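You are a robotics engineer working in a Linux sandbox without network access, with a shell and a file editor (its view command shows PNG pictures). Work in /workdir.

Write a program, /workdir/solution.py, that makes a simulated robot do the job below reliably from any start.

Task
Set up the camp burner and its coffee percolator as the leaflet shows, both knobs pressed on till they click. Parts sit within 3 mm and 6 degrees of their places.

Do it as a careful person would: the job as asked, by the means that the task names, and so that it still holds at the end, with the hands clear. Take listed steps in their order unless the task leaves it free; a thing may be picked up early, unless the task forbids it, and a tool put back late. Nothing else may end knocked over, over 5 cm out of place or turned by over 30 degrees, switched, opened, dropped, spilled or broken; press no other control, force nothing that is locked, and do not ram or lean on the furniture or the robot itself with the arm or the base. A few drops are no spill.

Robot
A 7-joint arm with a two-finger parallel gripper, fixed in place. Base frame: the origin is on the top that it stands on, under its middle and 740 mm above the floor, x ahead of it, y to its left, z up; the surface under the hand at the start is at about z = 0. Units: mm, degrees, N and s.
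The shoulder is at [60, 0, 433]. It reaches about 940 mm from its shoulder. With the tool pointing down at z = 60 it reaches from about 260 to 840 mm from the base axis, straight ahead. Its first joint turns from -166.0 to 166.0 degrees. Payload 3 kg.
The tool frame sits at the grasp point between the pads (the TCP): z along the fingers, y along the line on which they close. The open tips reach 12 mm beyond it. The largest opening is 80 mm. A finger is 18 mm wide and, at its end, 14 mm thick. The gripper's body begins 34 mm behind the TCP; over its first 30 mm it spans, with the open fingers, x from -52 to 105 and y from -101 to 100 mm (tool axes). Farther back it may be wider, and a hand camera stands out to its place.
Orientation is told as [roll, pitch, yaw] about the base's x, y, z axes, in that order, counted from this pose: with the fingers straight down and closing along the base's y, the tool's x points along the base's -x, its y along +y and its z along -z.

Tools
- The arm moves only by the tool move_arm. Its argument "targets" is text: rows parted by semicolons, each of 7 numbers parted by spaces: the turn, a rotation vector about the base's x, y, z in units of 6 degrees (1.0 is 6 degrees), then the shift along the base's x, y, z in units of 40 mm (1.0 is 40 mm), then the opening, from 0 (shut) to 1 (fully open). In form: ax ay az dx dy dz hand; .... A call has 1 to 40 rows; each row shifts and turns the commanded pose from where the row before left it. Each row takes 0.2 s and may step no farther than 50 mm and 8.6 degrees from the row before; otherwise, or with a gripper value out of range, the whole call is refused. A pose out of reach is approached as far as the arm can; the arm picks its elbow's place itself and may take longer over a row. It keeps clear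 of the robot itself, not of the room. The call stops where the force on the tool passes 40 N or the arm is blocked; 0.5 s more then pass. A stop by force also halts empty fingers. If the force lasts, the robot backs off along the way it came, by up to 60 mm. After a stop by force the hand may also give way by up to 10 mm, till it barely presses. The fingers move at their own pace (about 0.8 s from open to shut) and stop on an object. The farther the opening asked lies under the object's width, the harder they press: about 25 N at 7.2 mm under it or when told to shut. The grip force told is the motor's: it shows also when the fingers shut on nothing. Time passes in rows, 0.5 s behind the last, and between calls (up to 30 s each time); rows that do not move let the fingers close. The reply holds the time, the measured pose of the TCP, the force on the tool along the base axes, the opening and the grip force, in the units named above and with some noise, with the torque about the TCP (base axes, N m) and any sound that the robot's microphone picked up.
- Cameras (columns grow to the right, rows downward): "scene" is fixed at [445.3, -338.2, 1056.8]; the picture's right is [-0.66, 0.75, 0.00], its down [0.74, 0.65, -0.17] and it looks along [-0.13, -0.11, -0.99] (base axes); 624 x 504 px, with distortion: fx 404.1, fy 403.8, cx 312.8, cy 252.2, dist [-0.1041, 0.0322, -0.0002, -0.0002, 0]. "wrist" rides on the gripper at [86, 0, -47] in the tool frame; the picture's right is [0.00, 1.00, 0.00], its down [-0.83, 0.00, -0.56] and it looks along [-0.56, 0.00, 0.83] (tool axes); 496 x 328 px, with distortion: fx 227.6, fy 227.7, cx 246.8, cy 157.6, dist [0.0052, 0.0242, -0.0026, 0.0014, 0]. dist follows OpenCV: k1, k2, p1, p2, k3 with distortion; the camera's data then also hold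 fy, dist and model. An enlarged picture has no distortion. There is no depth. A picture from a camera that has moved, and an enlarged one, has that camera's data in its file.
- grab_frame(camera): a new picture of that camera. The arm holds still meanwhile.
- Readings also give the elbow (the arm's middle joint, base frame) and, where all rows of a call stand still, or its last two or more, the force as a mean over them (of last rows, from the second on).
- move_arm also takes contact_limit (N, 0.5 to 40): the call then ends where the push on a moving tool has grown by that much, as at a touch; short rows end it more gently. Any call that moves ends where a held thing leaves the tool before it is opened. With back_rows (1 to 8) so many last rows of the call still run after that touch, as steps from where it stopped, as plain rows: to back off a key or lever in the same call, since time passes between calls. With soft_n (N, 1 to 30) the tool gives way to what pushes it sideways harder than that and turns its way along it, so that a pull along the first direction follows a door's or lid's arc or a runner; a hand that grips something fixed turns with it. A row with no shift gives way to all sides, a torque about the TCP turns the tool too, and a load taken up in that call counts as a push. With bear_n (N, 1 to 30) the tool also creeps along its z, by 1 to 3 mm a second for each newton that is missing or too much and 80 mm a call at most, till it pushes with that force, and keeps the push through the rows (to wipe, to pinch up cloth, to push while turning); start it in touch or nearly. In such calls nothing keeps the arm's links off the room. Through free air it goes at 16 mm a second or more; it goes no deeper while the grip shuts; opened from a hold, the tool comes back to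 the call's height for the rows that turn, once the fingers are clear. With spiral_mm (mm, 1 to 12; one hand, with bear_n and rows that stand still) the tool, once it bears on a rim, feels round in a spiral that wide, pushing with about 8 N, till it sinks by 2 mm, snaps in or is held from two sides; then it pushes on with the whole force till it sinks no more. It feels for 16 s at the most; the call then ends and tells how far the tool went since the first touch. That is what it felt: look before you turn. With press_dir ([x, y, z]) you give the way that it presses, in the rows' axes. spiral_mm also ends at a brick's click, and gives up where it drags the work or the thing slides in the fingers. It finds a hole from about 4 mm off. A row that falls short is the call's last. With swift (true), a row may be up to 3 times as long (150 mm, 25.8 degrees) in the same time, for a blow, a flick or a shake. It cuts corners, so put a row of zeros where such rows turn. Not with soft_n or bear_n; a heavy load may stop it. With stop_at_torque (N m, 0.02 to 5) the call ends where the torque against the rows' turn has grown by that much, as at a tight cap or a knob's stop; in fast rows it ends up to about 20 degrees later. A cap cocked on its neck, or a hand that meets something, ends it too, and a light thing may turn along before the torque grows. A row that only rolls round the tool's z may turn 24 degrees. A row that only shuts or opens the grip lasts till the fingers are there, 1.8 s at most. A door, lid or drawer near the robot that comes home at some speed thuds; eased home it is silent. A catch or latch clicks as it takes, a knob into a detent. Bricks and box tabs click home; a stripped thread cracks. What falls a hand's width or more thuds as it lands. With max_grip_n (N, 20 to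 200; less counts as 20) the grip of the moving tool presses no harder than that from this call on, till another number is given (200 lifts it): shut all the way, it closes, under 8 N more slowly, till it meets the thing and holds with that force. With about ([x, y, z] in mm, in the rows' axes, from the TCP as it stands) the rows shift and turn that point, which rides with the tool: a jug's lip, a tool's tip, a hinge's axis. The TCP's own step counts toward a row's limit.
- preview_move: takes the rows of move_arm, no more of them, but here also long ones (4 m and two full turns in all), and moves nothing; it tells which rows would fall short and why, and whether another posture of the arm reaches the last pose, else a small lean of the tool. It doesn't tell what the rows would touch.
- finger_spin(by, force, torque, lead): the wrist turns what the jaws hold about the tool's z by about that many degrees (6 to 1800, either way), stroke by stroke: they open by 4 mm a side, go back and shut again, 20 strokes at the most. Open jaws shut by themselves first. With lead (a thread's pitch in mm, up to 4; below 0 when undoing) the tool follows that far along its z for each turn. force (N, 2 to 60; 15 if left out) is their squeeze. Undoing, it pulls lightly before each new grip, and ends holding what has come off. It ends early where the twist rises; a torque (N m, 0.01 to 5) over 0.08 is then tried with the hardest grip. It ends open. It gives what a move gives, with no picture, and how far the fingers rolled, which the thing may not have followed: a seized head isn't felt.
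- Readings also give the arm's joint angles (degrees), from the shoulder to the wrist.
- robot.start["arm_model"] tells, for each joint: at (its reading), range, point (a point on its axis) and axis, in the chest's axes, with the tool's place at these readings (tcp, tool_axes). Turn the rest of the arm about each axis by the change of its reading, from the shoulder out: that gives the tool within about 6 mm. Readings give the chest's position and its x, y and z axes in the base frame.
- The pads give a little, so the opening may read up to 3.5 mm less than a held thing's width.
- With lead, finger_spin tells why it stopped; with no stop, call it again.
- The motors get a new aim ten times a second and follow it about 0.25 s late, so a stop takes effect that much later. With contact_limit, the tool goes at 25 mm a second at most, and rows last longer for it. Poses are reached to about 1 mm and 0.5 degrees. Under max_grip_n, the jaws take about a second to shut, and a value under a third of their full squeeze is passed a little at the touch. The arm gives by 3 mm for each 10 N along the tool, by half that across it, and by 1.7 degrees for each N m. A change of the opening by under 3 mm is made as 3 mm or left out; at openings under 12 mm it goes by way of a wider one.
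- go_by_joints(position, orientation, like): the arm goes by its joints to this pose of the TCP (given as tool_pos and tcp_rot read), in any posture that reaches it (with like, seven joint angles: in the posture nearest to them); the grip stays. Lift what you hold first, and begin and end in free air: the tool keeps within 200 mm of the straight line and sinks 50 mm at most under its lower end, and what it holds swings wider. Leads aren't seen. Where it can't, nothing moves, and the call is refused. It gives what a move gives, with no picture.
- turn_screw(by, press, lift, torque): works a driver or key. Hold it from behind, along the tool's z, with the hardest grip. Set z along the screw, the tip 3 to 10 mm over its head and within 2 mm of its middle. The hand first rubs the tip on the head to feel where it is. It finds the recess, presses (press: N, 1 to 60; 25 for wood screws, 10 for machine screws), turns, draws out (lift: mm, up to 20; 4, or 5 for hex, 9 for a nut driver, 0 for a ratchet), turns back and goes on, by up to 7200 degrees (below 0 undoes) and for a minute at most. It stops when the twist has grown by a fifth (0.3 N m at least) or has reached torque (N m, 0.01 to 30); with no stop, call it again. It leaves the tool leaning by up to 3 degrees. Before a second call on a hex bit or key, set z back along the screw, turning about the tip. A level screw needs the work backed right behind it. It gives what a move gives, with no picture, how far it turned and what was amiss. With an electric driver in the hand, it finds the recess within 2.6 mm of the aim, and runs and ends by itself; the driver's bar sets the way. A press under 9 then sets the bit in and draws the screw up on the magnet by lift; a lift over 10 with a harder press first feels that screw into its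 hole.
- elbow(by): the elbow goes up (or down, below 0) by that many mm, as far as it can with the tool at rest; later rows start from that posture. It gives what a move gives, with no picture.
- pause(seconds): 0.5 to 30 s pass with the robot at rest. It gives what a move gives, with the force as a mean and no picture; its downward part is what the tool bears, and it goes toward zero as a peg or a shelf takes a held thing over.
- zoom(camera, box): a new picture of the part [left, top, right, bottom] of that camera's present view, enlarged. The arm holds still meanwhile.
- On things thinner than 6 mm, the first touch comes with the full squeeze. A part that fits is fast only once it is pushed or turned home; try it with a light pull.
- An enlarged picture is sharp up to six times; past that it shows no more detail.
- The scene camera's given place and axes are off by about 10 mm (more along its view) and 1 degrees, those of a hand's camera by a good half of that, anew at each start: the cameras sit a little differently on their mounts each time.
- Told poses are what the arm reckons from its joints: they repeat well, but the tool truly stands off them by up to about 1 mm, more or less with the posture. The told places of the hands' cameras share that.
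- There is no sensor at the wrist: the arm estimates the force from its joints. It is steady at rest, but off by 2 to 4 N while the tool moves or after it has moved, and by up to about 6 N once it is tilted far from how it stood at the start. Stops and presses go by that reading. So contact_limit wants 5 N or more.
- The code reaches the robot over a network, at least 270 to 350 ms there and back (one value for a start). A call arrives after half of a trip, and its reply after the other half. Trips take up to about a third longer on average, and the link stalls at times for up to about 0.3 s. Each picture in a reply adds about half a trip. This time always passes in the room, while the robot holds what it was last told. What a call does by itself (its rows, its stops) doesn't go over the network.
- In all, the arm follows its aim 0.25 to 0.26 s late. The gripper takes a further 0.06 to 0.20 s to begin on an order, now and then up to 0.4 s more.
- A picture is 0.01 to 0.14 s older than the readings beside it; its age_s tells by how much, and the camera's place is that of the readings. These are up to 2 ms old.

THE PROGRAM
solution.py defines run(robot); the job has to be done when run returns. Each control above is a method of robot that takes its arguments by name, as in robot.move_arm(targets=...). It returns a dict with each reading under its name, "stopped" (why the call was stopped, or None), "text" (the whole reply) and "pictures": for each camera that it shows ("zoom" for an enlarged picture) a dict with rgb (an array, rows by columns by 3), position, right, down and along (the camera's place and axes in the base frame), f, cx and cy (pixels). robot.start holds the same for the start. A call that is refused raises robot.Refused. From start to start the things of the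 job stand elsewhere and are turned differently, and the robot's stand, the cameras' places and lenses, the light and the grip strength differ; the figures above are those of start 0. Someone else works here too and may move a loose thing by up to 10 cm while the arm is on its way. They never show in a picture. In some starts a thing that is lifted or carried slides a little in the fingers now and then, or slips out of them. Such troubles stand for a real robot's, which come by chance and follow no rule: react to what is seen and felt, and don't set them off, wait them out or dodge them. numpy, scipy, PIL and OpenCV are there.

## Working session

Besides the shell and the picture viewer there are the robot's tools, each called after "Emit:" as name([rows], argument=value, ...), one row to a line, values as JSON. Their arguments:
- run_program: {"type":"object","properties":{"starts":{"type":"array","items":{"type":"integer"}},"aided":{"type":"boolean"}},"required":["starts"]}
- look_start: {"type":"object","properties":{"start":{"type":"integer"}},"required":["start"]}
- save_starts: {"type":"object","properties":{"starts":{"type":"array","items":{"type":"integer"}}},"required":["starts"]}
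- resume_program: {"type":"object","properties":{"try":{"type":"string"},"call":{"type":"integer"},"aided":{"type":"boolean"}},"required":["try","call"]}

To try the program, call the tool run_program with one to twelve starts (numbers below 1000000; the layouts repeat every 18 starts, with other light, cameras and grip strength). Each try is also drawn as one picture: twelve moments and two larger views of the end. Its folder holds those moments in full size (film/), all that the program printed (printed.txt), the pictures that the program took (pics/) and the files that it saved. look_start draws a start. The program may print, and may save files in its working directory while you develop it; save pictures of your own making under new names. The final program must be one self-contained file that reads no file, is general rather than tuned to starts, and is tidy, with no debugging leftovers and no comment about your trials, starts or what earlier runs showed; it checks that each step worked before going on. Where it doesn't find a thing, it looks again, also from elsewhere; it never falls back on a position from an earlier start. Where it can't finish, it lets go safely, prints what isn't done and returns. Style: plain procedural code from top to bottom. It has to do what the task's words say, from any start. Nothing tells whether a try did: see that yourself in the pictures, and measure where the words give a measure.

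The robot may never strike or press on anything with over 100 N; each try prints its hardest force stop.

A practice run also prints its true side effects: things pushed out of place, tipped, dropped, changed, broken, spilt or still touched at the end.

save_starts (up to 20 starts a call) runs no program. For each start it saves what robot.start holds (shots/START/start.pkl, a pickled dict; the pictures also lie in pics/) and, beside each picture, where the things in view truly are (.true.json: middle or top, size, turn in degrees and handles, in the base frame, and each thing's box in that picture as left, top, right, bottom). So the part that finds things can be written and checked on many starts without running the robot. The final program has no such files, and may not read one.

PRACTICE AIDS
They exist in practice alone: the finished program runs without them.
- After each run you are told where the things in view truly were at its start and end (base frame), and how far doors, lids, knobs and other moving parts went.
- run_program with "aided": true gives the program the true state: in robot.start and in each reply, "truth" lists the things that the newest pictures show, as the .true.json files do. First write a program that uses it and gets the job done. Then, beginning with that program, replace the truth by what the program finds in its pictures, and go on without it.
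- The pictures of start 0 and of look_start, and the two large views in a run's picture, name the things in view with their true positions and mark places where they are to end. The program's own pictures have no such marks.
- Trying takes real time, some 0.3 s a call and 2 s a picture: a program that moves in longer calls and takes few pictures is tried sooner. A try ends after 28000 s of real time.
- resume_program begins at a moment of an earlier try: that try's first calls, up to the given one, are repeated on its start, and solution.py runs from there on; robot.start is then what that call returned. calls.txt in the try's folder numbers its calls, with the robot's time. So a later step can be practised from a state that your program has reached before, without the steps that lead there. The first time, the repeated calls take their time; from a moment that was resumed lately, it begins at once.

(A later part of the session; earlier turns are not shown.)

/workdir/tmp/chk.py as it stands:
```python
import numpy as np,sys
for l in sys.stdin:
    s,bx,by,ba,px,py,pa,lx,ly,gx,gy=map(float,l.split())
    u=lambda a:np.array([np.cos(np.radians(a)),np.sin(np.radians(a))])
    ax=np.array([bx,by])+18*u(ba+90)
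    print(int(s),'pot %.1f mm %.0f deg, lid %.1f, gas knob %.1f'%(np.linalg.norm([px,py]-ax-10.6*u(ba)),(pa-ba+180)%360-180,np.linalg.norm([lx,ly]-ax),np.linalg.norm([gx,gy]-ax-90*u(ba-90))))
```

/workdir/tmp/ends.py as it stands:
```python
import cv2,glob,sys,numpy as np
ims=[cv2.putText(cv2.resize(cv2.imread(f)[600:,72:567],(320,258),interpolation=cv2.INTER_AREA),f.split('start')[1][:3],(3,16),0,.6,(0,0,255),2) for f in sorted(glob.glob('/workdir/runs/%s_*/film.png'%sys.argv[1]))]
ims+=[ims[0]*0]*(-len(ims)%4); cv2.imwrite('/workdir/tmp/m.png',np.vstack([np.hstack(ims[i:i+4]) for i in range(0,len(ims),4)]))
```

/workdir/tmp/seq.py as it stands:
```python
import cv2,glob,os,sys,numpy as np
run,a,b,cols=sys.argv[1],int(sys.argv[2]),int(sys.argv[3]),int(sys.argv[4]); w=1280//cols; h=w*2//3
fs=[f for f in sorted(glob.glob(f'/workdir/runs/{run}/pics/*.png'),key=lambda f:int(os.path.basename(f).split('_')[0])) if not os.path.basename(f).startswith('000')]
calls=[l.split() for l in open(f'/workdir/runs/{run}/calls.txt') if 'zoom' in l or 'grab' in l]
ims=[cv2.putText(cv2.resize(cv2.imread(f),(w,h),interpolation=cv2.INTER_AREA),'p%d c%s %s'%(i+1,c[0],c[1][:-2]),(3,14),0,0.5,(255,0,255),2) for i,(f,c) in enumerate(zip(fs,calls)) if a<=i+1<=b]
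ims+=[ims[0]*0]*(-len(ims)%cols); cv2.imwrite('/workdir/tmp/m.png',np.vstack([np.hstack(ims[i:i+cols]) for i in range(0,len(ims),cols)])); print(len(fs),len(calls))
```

Emit:
run_program(starts=[243,244,245,246,247,248,249,250,251,252])

```text
start 243: the program ran to its end; ended at 801 s after 382 calls; force stops 0; side effects: none; picture: runs/081_start243/film.png
truly, at the start (base frame, mm): camp burner middle [199.0, -480.0, 24.0], turned 88.0 degrees; burner head middle [123.0, -719.0, 21.0], turned 3.0 degrees; burner cap middle [75.0, -800.0, 13.0], turned -27.0 degrees; pot support middle [320.0, -650.0, 35.0], turned 90.0 degrees; pot support middle [270.0, -650.0, 35.0], turned 90.0 degrees; pot support middle [220.0, -650.0, 35.0], turned 90.0 degrees; coffee pot middle [150.0, -293.0, 68.0], turned 120.0 degrees; pump stem middle [94.0, -633.0, 68.0], turned -150.0 degrees; coffee basket middle [215.0, -156.0, 27.0], turned 90.0 degrees; spreader plate middle [311.0, -143.0, 14.0], turned -101.0 degrees; pot lid middle [341.0, -315.0, 19.0], turned 141.0 degrees; gas knob middle [266.0, -799.0, 16.0], turned 69.0 degrees; lid knob middle [221.0, -595.0, 21.0], turned -24.0 degrees; percolator leaflet middle [-119.0, -488.0, 133.0], turned 87.0 degrees
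truly, at the end (base frame, mm): camp burner middle [199.0, -480.0, 24.0], turned 88.0 degrees; pot support middle [204.0, -443.0, 61.0], turned 58.0 degrees; pot support middle [201.0, -518.0, 61.0], turned -62.0 degrees; pot support middle [137.0, -478.0, 61.0], turned 178.0 degrees; coffee pot middle [182.0, -468.0, 138.0], turned 88.0 degrees; pot lid middle [182.0, -479.0, 203.0], turned -11.0 degrees; gas knob middle [270.0, -482.0, 34.0], turned -38.0 degrees; lid knob middle [182.0, -479.0, 215.0], turned -118.0 degrees; percolator leaflet middle [-119.0, -488.0, 133.0], turned 87.0 degrees; burner board middle [220.0, -707.0, 12.0], turned 90.0 degrees; coffee pot board middle [220.0, -248.0, 4.0], turned 90.0 degrees

start 244: the program ran to its end; ended at 858 s after 390 calls; force stops 0; side effects: none; picture: runs/081_start244/film.png
truly, at the start (base frame, mm): camp burner middle [189.0, -497.0, 24.0], turned 91.0 degrees; burner head middle [341.0, -737.0, 22.0], turned 147.0 degrees; burner cap middle [197.0, -732.0, 16.0], turned -72.0 degrees; pot support middle [320.0, -662.0, 35.0], turned 87.0 degrees; pot support middle [270.0, -659.0, 35.0], turned 87.0 degrees; pot support middle [220.0, -657.0, 35.0], turned 87.0 degrees; coffee pot middle [128.0, -293.0, 68.0], turned 112.0 degrees; pump stem middle [136.0, -645.0, 68.0], turned 87.0 degrees; coffee basket middle [212.0, -166.0, 27.0], turned 82.0 degrees; spreader plate middle [340.0, -165.0, 14.0], turned -7.0 degrees; pot lid middle [300.0, -334.0, 19.0], turned -152.0 degrees; gas knob middle [180.0, -808.0, 16.0], turned -146.0 degrees; lid knob middle [117.0, -761.0, 21.0], turned -141.0 degrees; percolator leaflet middle [-124.0, -480.0, 133.0], turned 103.0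 degrees; coffee pot board middle [204.0, -258.0, 4.0], turned 82.0 degrees; burner board middle [217.0, -714.0, 12.0], turned 87.0 degrees
truly, at the end (base frame, mm): camp burner middle [189.0, -497.0, 24.0], turned 91.0 degrees; burner head middle [171.0, -498.0, 48.0], turned 79.0 degrees; pot support middle [192.0, -460.0, 61.0], turned 61.0 degrees; pot support middle [193.0, -535.0, 61.0], turned -60.0 degrees; pot support middle [128.0, -498.0, 61.0], turned -179.0 degrees; coffee pot middle [170.0, -487.0, 138.0], turned 91.0 degrees; pot lid middle [170.0, -499.0, 203.0], turned 165.0 degrees; gas knob middle [261.0, -496.0, 34.0], turned 140.0 degrees; lid knob middle [170.0, -499.0, 215.0], turned 115.0 degrees; burner board middle [217.0, -714.0, 12.0], turned 87.0 degrees; percolator leaflet middle [-124.0, -480.0, 133.0], turned 103.0 degrees; coffee pot board middle [204.0, -258.0, 4.0], turned 82.0 degrees

start 245: the program ran to its end; ended at 728 s after 363 calls; force stops 0; side effects: none; picture: runs/081_start245/film.png
truly, at the start (base frame, mm): camp burner middle [150.0, -481.0, 24.0], turned 93.0 degrees; burner head middle [74.0, -640.0, 21.0], turned 128.0 degrees; burner cap middle [46.0, -743.0, 16.0], turned 61.0 degrees; pot support middle [255.0, -640.0, 35.0], turned 98.0 degrees; pot support middle [205.0, -646.0, 35.0], turned 98.0 degrees; pot support middle [155.0, -653.0, 35.0], turned 98.0 degrees; coffee pot middle [100.0, -293.0, 68.0], turned 120.0 degrees; pump stem middle [158.0, -777.0, 68.0], turned 98.0 degrees; coffee basket middle [165.0, -156.0, 27.0], turned 90.0 degrees; spreader plate middle [272.0, -120.0, 14.0], turned 102.0 degrees; pot lid middle [245.0, -308.0, 19.0], turned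 90.0 degrees; gas knob middle [288.0, -652.0, 16.0], turned -89.0 degrees; lid knob middle [223.0, -781.0, 21.0], turned 88.0 degrees; percolator leaflet middle [-139.0, -364.0, 133.0], turned 90.0 degrees; burner board middle [163.0, -710.0, 12.0], turned 98.0 degrees; coffee pot board middle [170.0, -248.0, 4.0], turned 90.0 degrees
truly, at the end (base frame, mm): camp burner middle [150.0, -481.0, 24.0], turned 93.0 degrees; pot support middle [152.0, -443.0, 61.0], turned 63.0 degrees; pot support middle [156.0, -518.0, 61.0], turned -57.0 degrees; pot support middle [88.0, -484.0, 61.0], turned -177.0 degrees; coffee pot middle [131.0, -470.0, 138.0], turned 95.0 degrees; pot lid middle [133.0, -481.0, 203.0], turned 42.0 degrees; gas knob middle [222.0, -477.0, 34.0], turned -87.0 degrees; lid knob middle [133.0, -481.0, 215.0], turned 76.0 degrees; burner board middle [163.0, -710.0, 12.0], turned 98.0 degrees; percolator leaflet middle [-139.0, -364.0, 133.0], turned 90.0 degrees; coffee pot board middle [170.0, -248.0, 4.0], turned 90.0 degrees

start 246: the program ran to its end; ended at 744 s after 362 calls; force stops 0; side effects: none; picture: runs/081_start246/film.png
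truly, at the start (base frame, mm): camp burner middle [162.0, -493.0, 24.0], turned -50.0 degrees; burner head middle [109.0, -308.0, 21.0], turned 135.0 degrees; burner cap middle [-131.0, -339.0, 16.0], turned -62.0 degrees; pot support middle [-16.0, -438.0, 35.0], turned -47.0 degrees; pot support middle [21.0, -404.0, 35.0], turned -47.0 degrees; pot support middle [57.0, -370.0, 35.0], turned -47.0 degrees; coffee pot middle [364.0, -576.0, 68.0], turned -13.0 degrees; pump stem middle [56.0, -243.0, 68.0], turned 16.0 degrees; coffee basket middle [420.0, -717.0, 27.0], turned -43.0 degrees; spreader plate middle [303.0, -758.0, 14.0], turned 12.0 degrees; pot lid middle [231.0, -653.0, 19.0], turned -142.0 degrees; gas knob middle [-72.0, -305.0, 16.0], turned 172.0 degrees; lid knob middle [6.0, -191.0, 21.0], turned -35.0 degrees; percolator leaflet middle [423.0, -266.0, 133.0], turned -34.0 degrees; coffee pot board middle [350.0, -658.0, 4.0], turned -43.0 degrees
truly, at the end (base frame, mm): camp burner middle [162.0, -493.0, 24.0], turned -50.0 degrees; pot support middle [183.0, -524.0, 61.0], turned -80.0 degrees; pot support middle [136.0, -467.0, 61.0], turned 160.0 degrees; pot support middle [210.0, -454.0, 61.0], turned 40.0 degrees; coffee pot middle [183.0, -490.0, 138.0], turned -50.0 degrees; pot lid middle [176.0, -482.0, 203.0], turned 168.0 degrees; gas knob middle [107.0, -540.0, 34.0], turned 167.0 degrees; lid knob middle [176.0, -482.0, 215.0], turned -25.0 degrees; burner board middle [18.0, -328.0, 12.0], turned -47.0 degrees; percolator leaflet middle [423.0, -266.0, 133.0], turned -34.0 degrees; coffee pot board middle [350.0, -658.0, 4.0], turned -43.0 degrees

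start 247: the program ran to its end; ended at 811 s after 289 calls; force stops 0; side effects: none; picture: runs/081_start247/film.png
truly, at the start (base frame, mm): camp burner middle [479.0, -178.0, 24.0], turned -179.0 degrees; burner head middle [175.0, -314.0, 22.0], turned -123.0 degrees; burner cap middle [164.0, -224.0, 16.0], turned -76.0 degrees; pot support middle [281.0, -337.0, 35.0], turned -8.0 degrees; pot support middle [287.0, -288.0, 35.0], turned -8.0 degrees; pot support middle [294.0, -238.0, 35.0], turned -8.0 degrees; coffee pot middle [657.0, -150.0, 68.0], turned 30.0 degrees; pump stem middle [324.0, -116.0, 68.0], turned -134.0 degrees; coffee basket middle [794.0, -215.0, 27.0], turned 0.0 degrees; spreader plate middle [803.0, -345.0, 14.0], turned -163.0 degrees; pot lid middle [642.0, -295.0, 19.0], turned 0.0 degrees; gas knob middle [174.0, -89.0, 16.0], turned -45.0 degrees; lid knob middle [247.0, -152.0, 21.0], turned -76.0 degrees; coffee pot board middle [702.0, -220.0, 4.0], turned 0.0 degrees; percolator leaflet middle [508.0, 75.0, 133.0], turned 3.0 degrees; burner board middle [237.0, -230.0, 12.0], turned -8.0 degrees
truly, at the end (base frame, mm): camp burner middle [479.0, -178.0, 24.0], turned -179.0 degrees; burner head middle [479.0, -197.0, 48.0], turned -152.0 degrees; burner cap middle [479.0, -196.0, 63.0], turned -60.0 degrees; pot support middle [440.0, -175.0, 61.0], turned 151.0 degrees; pot support middle [516.0, -173.0, 61.0], turned 31.0 degrees; pot support middle [479.0, -240.0, 61.0], turned -89.0 degrees; coffee pot middle [561.0, -280.0, 60.0], turned -56.0 degrees; pump stem middle [383.0, -87.0, 60.0], turned -119.0 degrees; coffee basket middle [794.0, -215.0, 27.0], turned 0.0 degrees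; spreader plate middle [803.0, -345.0, 14.0], turned -163.0 degrees; pot lid middle [642.0, -295.0, 19.0], turned 0.0 degrees; gas knob middle [477.0, -106.0, 34.0], turned 1.0 degrees; lid knob middle [248.0, -153.0, 21.0], turned -76.0 degrees; coffee pot board middle [702.0, -220.0, 4.0], turned 0.0 degrees
The pot slipped out of the fingers; looking for it again.
Not done: pot, pump stem, basket, spreader plate, lid, lid knob

start 248: the program ran to its end; ended at 1175 s after 285 calls; force stops 0; side effects: pc head on the floor; picture: runs/081_start248/film.png
truly, at the start (base frame, mm): camp burner middle [461.0, -215.0, 24.0], turned 6.0 degrees; burner head middle [206.0, -298.0, 23.0], turned -3.0 degrees; burner cap middle [140.0, -198.0, 16.0], turned -125.0 degrees; pot support middle [283.0, -312.0, 35.0], turned -3.0 degrees; pot support middle [286.0, -262.0, 35.0], turned -3.0 degrees; pot support middle [288.0, -212.0, 35.0], turned -3.0 degrees; coffee pot middle [663.0, -139.0, 68.0], turned 26.0 degrees; pump stem middle [293.0, -83.0, 68.0], turned 163.0 degrees; coffee basket middle [795.0, -214.0, 27.0], turned -4.0 degrees; spreader plate middle [760.0, -327.0, 14.0], turned 153.0 degrees; pot lid middle [638.0, -283.0, 19.0], turned -4.0 degrees; gas knob middle [229.0, -75.0, 16.0], turned -20.0 degrees; lid knob middle [224.0, -163.0, 21.0], turned 33.0 degrees; percolator leaflet middle [505.0, 140.0, 133.0], turned 3.0 degrees; burner board middle [231.0, -209.0, 12.0], turned -3.0 degrees
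truly, at the end (base frame, mm): camp burner middle [461.0, -215.0, 24.0], turned 6.0 degrees; burner head middle [354.0, -487.0, -727.0], turned -115.0 degrees; burner cap middle [140.0, -198.0, 16.0], turned -125.0 degrees; pot support middle [283.0, -312.0, 35.0], turned -3.0 degrees; pot support middle [286.0, -262.0, 35.0], turned -3.0 degrees; pot support middle [288.0, -212.0, 35.0], turned -3.0 degrees; coffee pot middle [663.0, -139.0, 68.0], turned 26.0 degrees; pump stem middle [488.0, -82.0, 60.0], turned 163.0 degrees; coffee basket middle [795.0, -214.0, 27.0], turned -4.0 degrees; spreader plate middle [760.0, -327.0, 14.0], turned 153.0 degrees; pot lid middle [638.0, -283.0, 19.0], turned -4.0 degrees; gas knob middle [468.0, -286.0, 34.0], turned -105.0 degrees; lid knob middle [224.0, -163.0, 21.0], turned 33.0 degrees
The burner head slipped out of the fingers; looking for it again.
Not done: burner head, burner cap, support 1, support 2, support 3, pot, pump stem, basket, spreader plate, lid, lid knob

start 249: the program ran to its end; ended at 748 s after 363 calls; force stops 0; side effects: none; picture: runs/081_start249/film.png
truly, at the start (base frame, mm): camp burner middle [487.0, -193.0, 24.0], turned 130.0 degrees; burner head middle [801.0, -302.0, 21.0], turned 124.0 degrees; burner cap middle [568.0, -296.0, 16.0], turned -79.0 degrees; pot support middle [713.0, -218.0, 35.0], turned 131.0 degrees; pot support middle [675.0, -251.0, 35.0], turned 131.0 degrees; pot support middle [637.0, -284.0, 35.0], turned 131.0 degrees; coffee pot middle [289.0, -121.0, 68.0], turned 166.0 degrees; pump stem middle [578.0, -461.0, 64.0], turned -60.0 degrees; coffee basket middle [237.0, 22.0, 27.0], turned 136.0 degrees; spreader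 plate middle [315.0, 133.0, 14.0], turned -160.0 degrees; pot lid middle [436.0, -2.0, 19.0], turned 94.0 degrees; gas knob middle [743.0, -410.0, 16.0], turned -129.0 degrees; lid knob middle [514.0, -361.0, 19.0], turned -149.0 degrees; percolator leaflet middle [310.0, -471.0, 133.0], turned 130.0 degrees; coffee pot board middle [306.0, -39.0, 4.0], turned 136.0 degrees; burner board middle [675.0, -327.0, 12.0], turned 131.0 degrees
truly, at the end (base frame, mm): camp burner middle [487.0, -193.0, 24.0], turned 130.0 degrees; pot support middle [466.0, -162.0, 61.0], turned 100.0 degrees; pot support middle [515.0, -220.0, 61.0], turned -20.0 degrees; pot support middle [441.0, -233.0, 61.0], turned -141.0 degrees; coffee pot middle [466.0, -196.0, 138.0], turned 130.0 degrees; pot lid middle [473.0, -205.0, 203.0], turned -32.0 degrees; gas knob middle [543.0, -147.0, 34.0], turned 116.0 degrees; lid knob middle [473.0, -205.0, 215.0], turned 70.0 degrees; percolator leaflet middle [310.0, -471.0, 133.0], turned 130.0 degrees; burner board middle [675.0, -327.0, 12.0], turned 131.0 degrees; coffee pot board middle [306.0, -39.0, 4.0], turned 136.0 degrees

start 250: the program ran to its end; ended at 938 s after 429 calls; force stops 0; side effects: none; picture: runs/081_start250/film.png
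truly, at the start (base frame, mm): camp burner middle [145.0, -485.0, 24.0], turned 90.0 degrees; burner head middle [118.0, -641.0, 21.0], turned 50.0 degrees; burner cap middle [159.0, -788.0, 16.0], turned -109.0 degrees; pot support middle [283.0, -659.0, 35.0], turned 89.0 degrees; pot support middle [233.0, -658.0, 35.0], turned 89.0 degrees; pot support middle [183.0, -657.0, 35.0], turned 89.0 degrees; coffee pot middle [42.0, -337.0, 68.0], turned 175.0 degrees; pump stem middle [23.0, -808.0, 64.0], turned 157.0 degrees; coffee basket middle [165.0, -156.0, 27.0], turned 90.0 degrees; spreader plate middle [295.0, -162.0, 14.0], turned 148.0 degrees; pot lid middle [249.0, -335.0, 19.0], turned 143.0 degrees; gas knob middle [314.0, -690.0, 16.0], turned 4.0 degrees; lid knob middle [218.0, -608.0, 21.0], turned 100.0 degrees; coffee pot board middle [170.0, -248.0, 4.0], turned 90.0 degrees; burner board middle [182.0, -714.0, 12.0], turned 89.0 degrees; percolator leaflet middle [-169.0, -454.0, 133.0], turned 83.0 degrees
truly, at the end (base frame, mm): camp burner middle [145.0, -485.0, 24.0], turned 90.0 degrees; pot support middle [149.0, -448.0, 61.0], turned 60.0 degrees; pot support middle [149.0, -522.0, 61.0], turned -60.0 degrees; pot support middle [84.0, -485.0, 61.0], turned 180.0 degrees; coffee pot middle [127.0, -474.0, 138.0], turned 88.0 degrees; pot lid middle [126.0, -486.0, 203.0], turned -69.0 degrees; gas knob middle [217.0, -485.0, 34.0], turned 3.0 degrees; lid knob middle [126.0, -486.0, 215.0], turned -15.0 degrees; percolator leaflet middle [-169.0, -454.0, 133.0], turned 83.0 degrees; burner board middle [182.0, -714.0, 12.0], turned 89.0 degrees; coffee pot board middle [170.0, -248.0, 4.0], turned 90.0 degrees

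start 251: the program ran to its end; ended at 766 s after 373 calls; force stops 0; side effects: none; picture: runs/081_start251/film.png
truly, at the start (base frame, mm): camp burner middle [158.0, -499.0, 24.0], turned -57.0 degrees; burner head middle [-61.0, -377.0, 23.0], turned -45.0 degrees; burner cap middle [-29.0, -308.0, 16.0], turned 177.0 degrees; pot support middle [-14.0, -439.0, 35.0], turned -45.0 degrees; pot support middle [22.0, -403.0, 35.0], turned -45.0 degrees; pot support middle [57.0, -368.0, 35.0], turned -45.0 degrees; coffee pot middle [359.0, -570.0, 68.0], turned -15.0 degrees; pump stem middle [128.0, -334.0, 68.0], turned 134.0 degrees; coffee basket middle [410.0, -713.0, 27.0], turned -45.0 degrees; spreader plate middle [329.0, -788.0, 14.0], turned 72.0 degrees; pot lid middle [200.0, -681.0, 19.0], turned -52.0 degrees; gas knob middle [-72.0, -446.0, 12.0], turned 79.0 degrees; lid knob middle [90.0, -227.0, 21.0], turned -140.0 degrees; percolator leaflet middle [491.0, -330.0, 133.0], turned -47.0 degrees
truly, at the end (base frame, mm): camp burner middle [158.0, -499.0, 24.0], turned -57.0 degrees; pot support middle [175.0, -533.0, 61.0], turned -87.0 degrees; pot support middle [135.0, -470.0, 61.0], turned 153.0 degrees; pot support middle [211.0, -467.0, 61.0], turned 33.0 degrees; coffee pot middle [181.0, -500.0, 138.0], turned -56.0 degrees; pot lid middle [175.0, -491.0, 203.0], turned -92.0 degrees; gas knob middle [98.0, -538.0, 34.0], turned 64.0 degrees; lid knob middle [175.0, -491.0, 215.0], turned -121.0 degrees; burner board middle [16.0, -328.0, 12.0], turned -45.0 degrees; percolator leaflet middle [491.0, -330.0, 133.0], turned -47.0 degrees; coffee pot board middle [341.0, -652.0, 4.0], turned -45.0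 degrees

start 252: the program ran to its end; ended at 750 s after 373 calls; force stops 0; side effects: none; picture: runs/081_start252/film.png
truly, at the start (base frame, mm): camp burner middle [177.0, -487.0, 24.0], turned 84.0 degrees; burner head middle [93.0, -807.0, 21.0], turned 120.0 degrees; burner cap middle [216.0, -722.0, 16.0], turned 163.0 degrees; pot support middle [268.0, -651.0, 35.0], turned 90.0 degrees; pot support middle [218.0, -651.0, 35.0], turned 90.0 degrees; pot support middle [168.0, -651.0, 35.0], turned 90.0 degrees; coffee pot middle [100.0, -293.0, 68.0], turned 120.0 degrees; pump stem middle [35.0, -670.0, 68.0], turned 177.0 degrees; coffee basket middle [165.0, -156.0, 27.0], turned 90.0 degrees; spreader plate middle [298.0, -130.0, 14.0], turned 91.0 degrees; pot lid middle [245.0, -308.0, 19.0], turned 90.0 degrees; gas knob middle [115.0, -623.0, 16.0], turned -137.0 degrees; lid knob middle [23.0, -785.0, 18.0], turned -96.0 degrees; percolator leaflet middle [-132.0, -503.0, 133.0], turned 88.0 degrees; coffee pot board middle [170.0, -248.0, 4.0], turned 90.0 degrees; burner board middle [168.0, -709.0, 12.0], turned 90.0 degrees
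truly, at the end (base frame, mm): camp burner middle [177.0, -487.0, 24.0], turned 84.0 degrees; pot support middle [184.0, -450.0, 61.0], turned 54.0 degrees; pot support middle [176.0, -525.0, 61.0], turned -66.0 degrees; pot support middle [116.0, -481.0, 61.0], turned 174.0 degrees; coffee pot middle [159.0, -475.0, 138.0], turned 84.0 degrees; pot lid middle [158.0, -487.0, 203.0], turned -21.0 degrees; gas knob middle [248.0, -494.0, 34.0], turned 21.0 degrees; lid knob middle [158.0, -487.0, 215.0], turned 123.0 degrees; percolator leaflet middle [-132.0, -503.0, 133.0], turned 88.0 degrees; burner board middle [167.0, -708.0, 12.0], turned 90.0 degrees; coffee pot board middle [170.0, -248.0, 4.0], turned 90.0 degrees
```

```bash
cd /workdir && python3 tmp/chk.py <<'E'
243 199 -480 88 182 -468 88 182 -479 270 -482
244 189 -497 91 170 -487 91 170 -499 261 -496
245 150 -481 93 131 -470 95 133 -481 222 -477
246 162 -493 -50 183 -490 -50 176 -482 107 -540
249 487 -193 130 466 -196 130 473 -205 543 -147
250 145 -485 90 127 -474 88 126 -486 217 -485
251 158 -499 -57 181 -500 -56 175 -491 98 -538
252 177 -487 84 159 -475 84 158 -487 248 -494
E
cmp solution.py runs/081_start243/solution.py && echo "solution.py is the version that ran"; python3 tmp/ends.py 081; cp tmp/m.png tmp/m0.png; N=$(grep -c "zoom\|grab" runs/081_start247/calls.txt); python3 tmp/seq.py 081_start247 $((N-17)) $N 6
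```

```text
243 pot 1.0 mm 0 deg, lid 1.1, gas knob 1.1
244 pot 0.9 mm 0 deg, lid 2.0, gas knob 0.3
245 pot 1.4 mm 2 deg, lid 1.4, gas knob 0.3
246 pot 0.6 mm 0 deg, lid 0.6, gas knob 0.7
249 pot 0.6 mm 0 deg, lid 0.5, gas knob 0.9
250 pot 0.4 mm -2 deg, lid 1.4, gas knob 0.0
251 pot 2.9 mm 1 deg, lid 2.6, gas knob 0.4
252 pot 1.3 mm 0 deg, lid 2.2, gas knob 0.8
solution.py is the version that ran
93 93
```

View /workdir/tmp/m0.png

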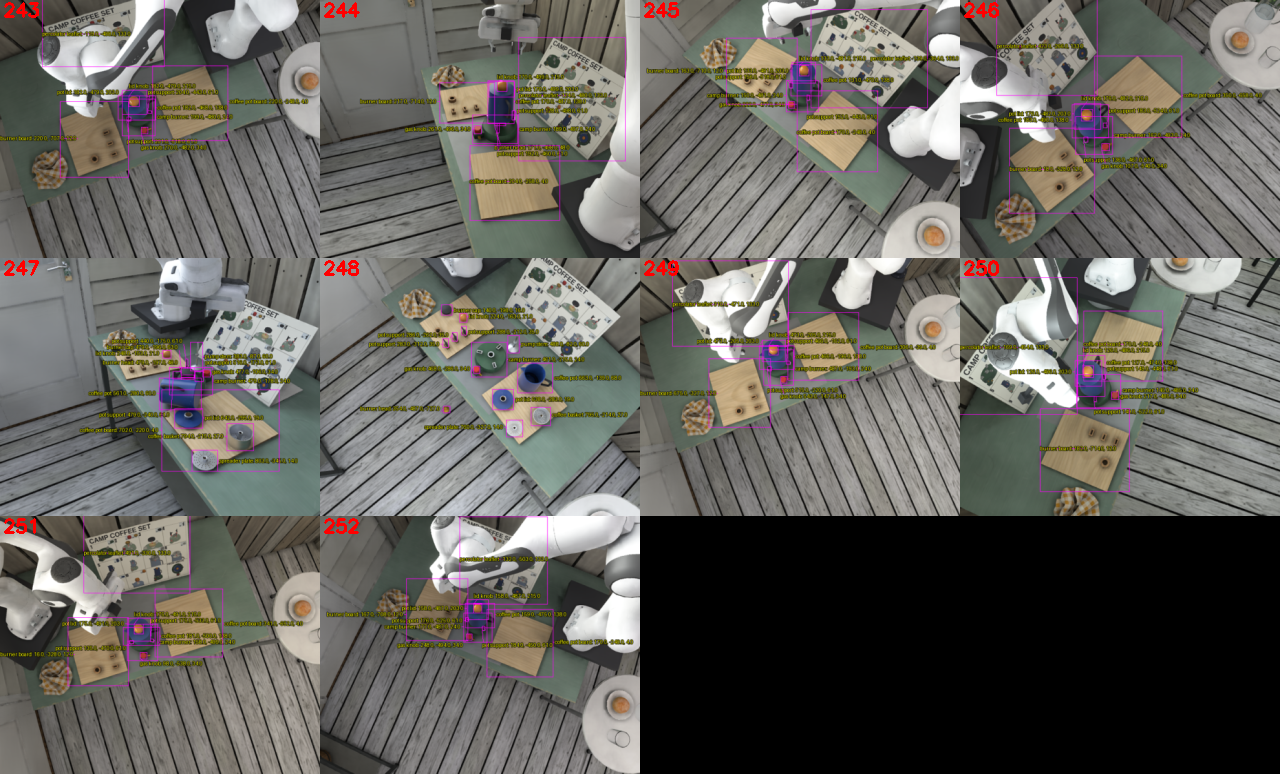

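View /workdir/tmp/m.png

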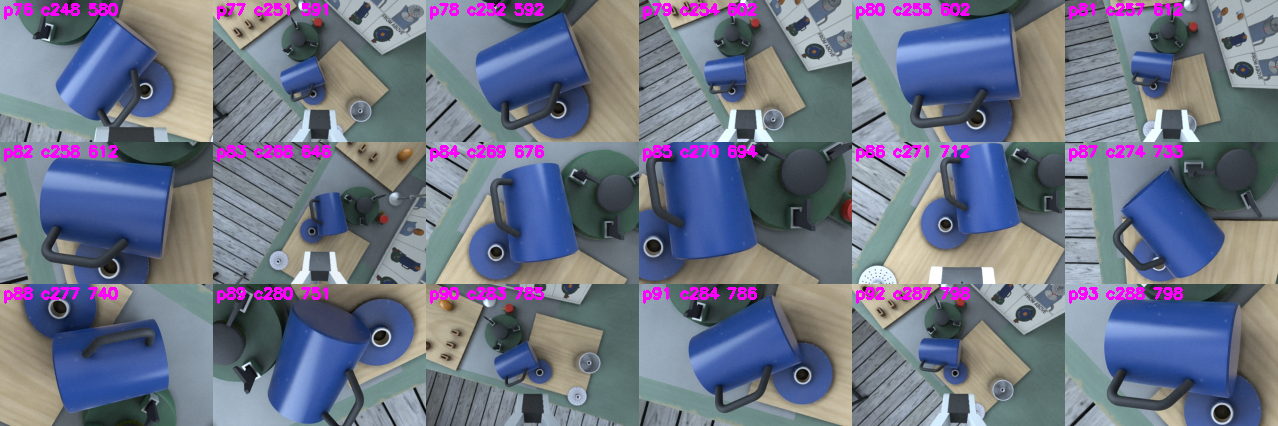

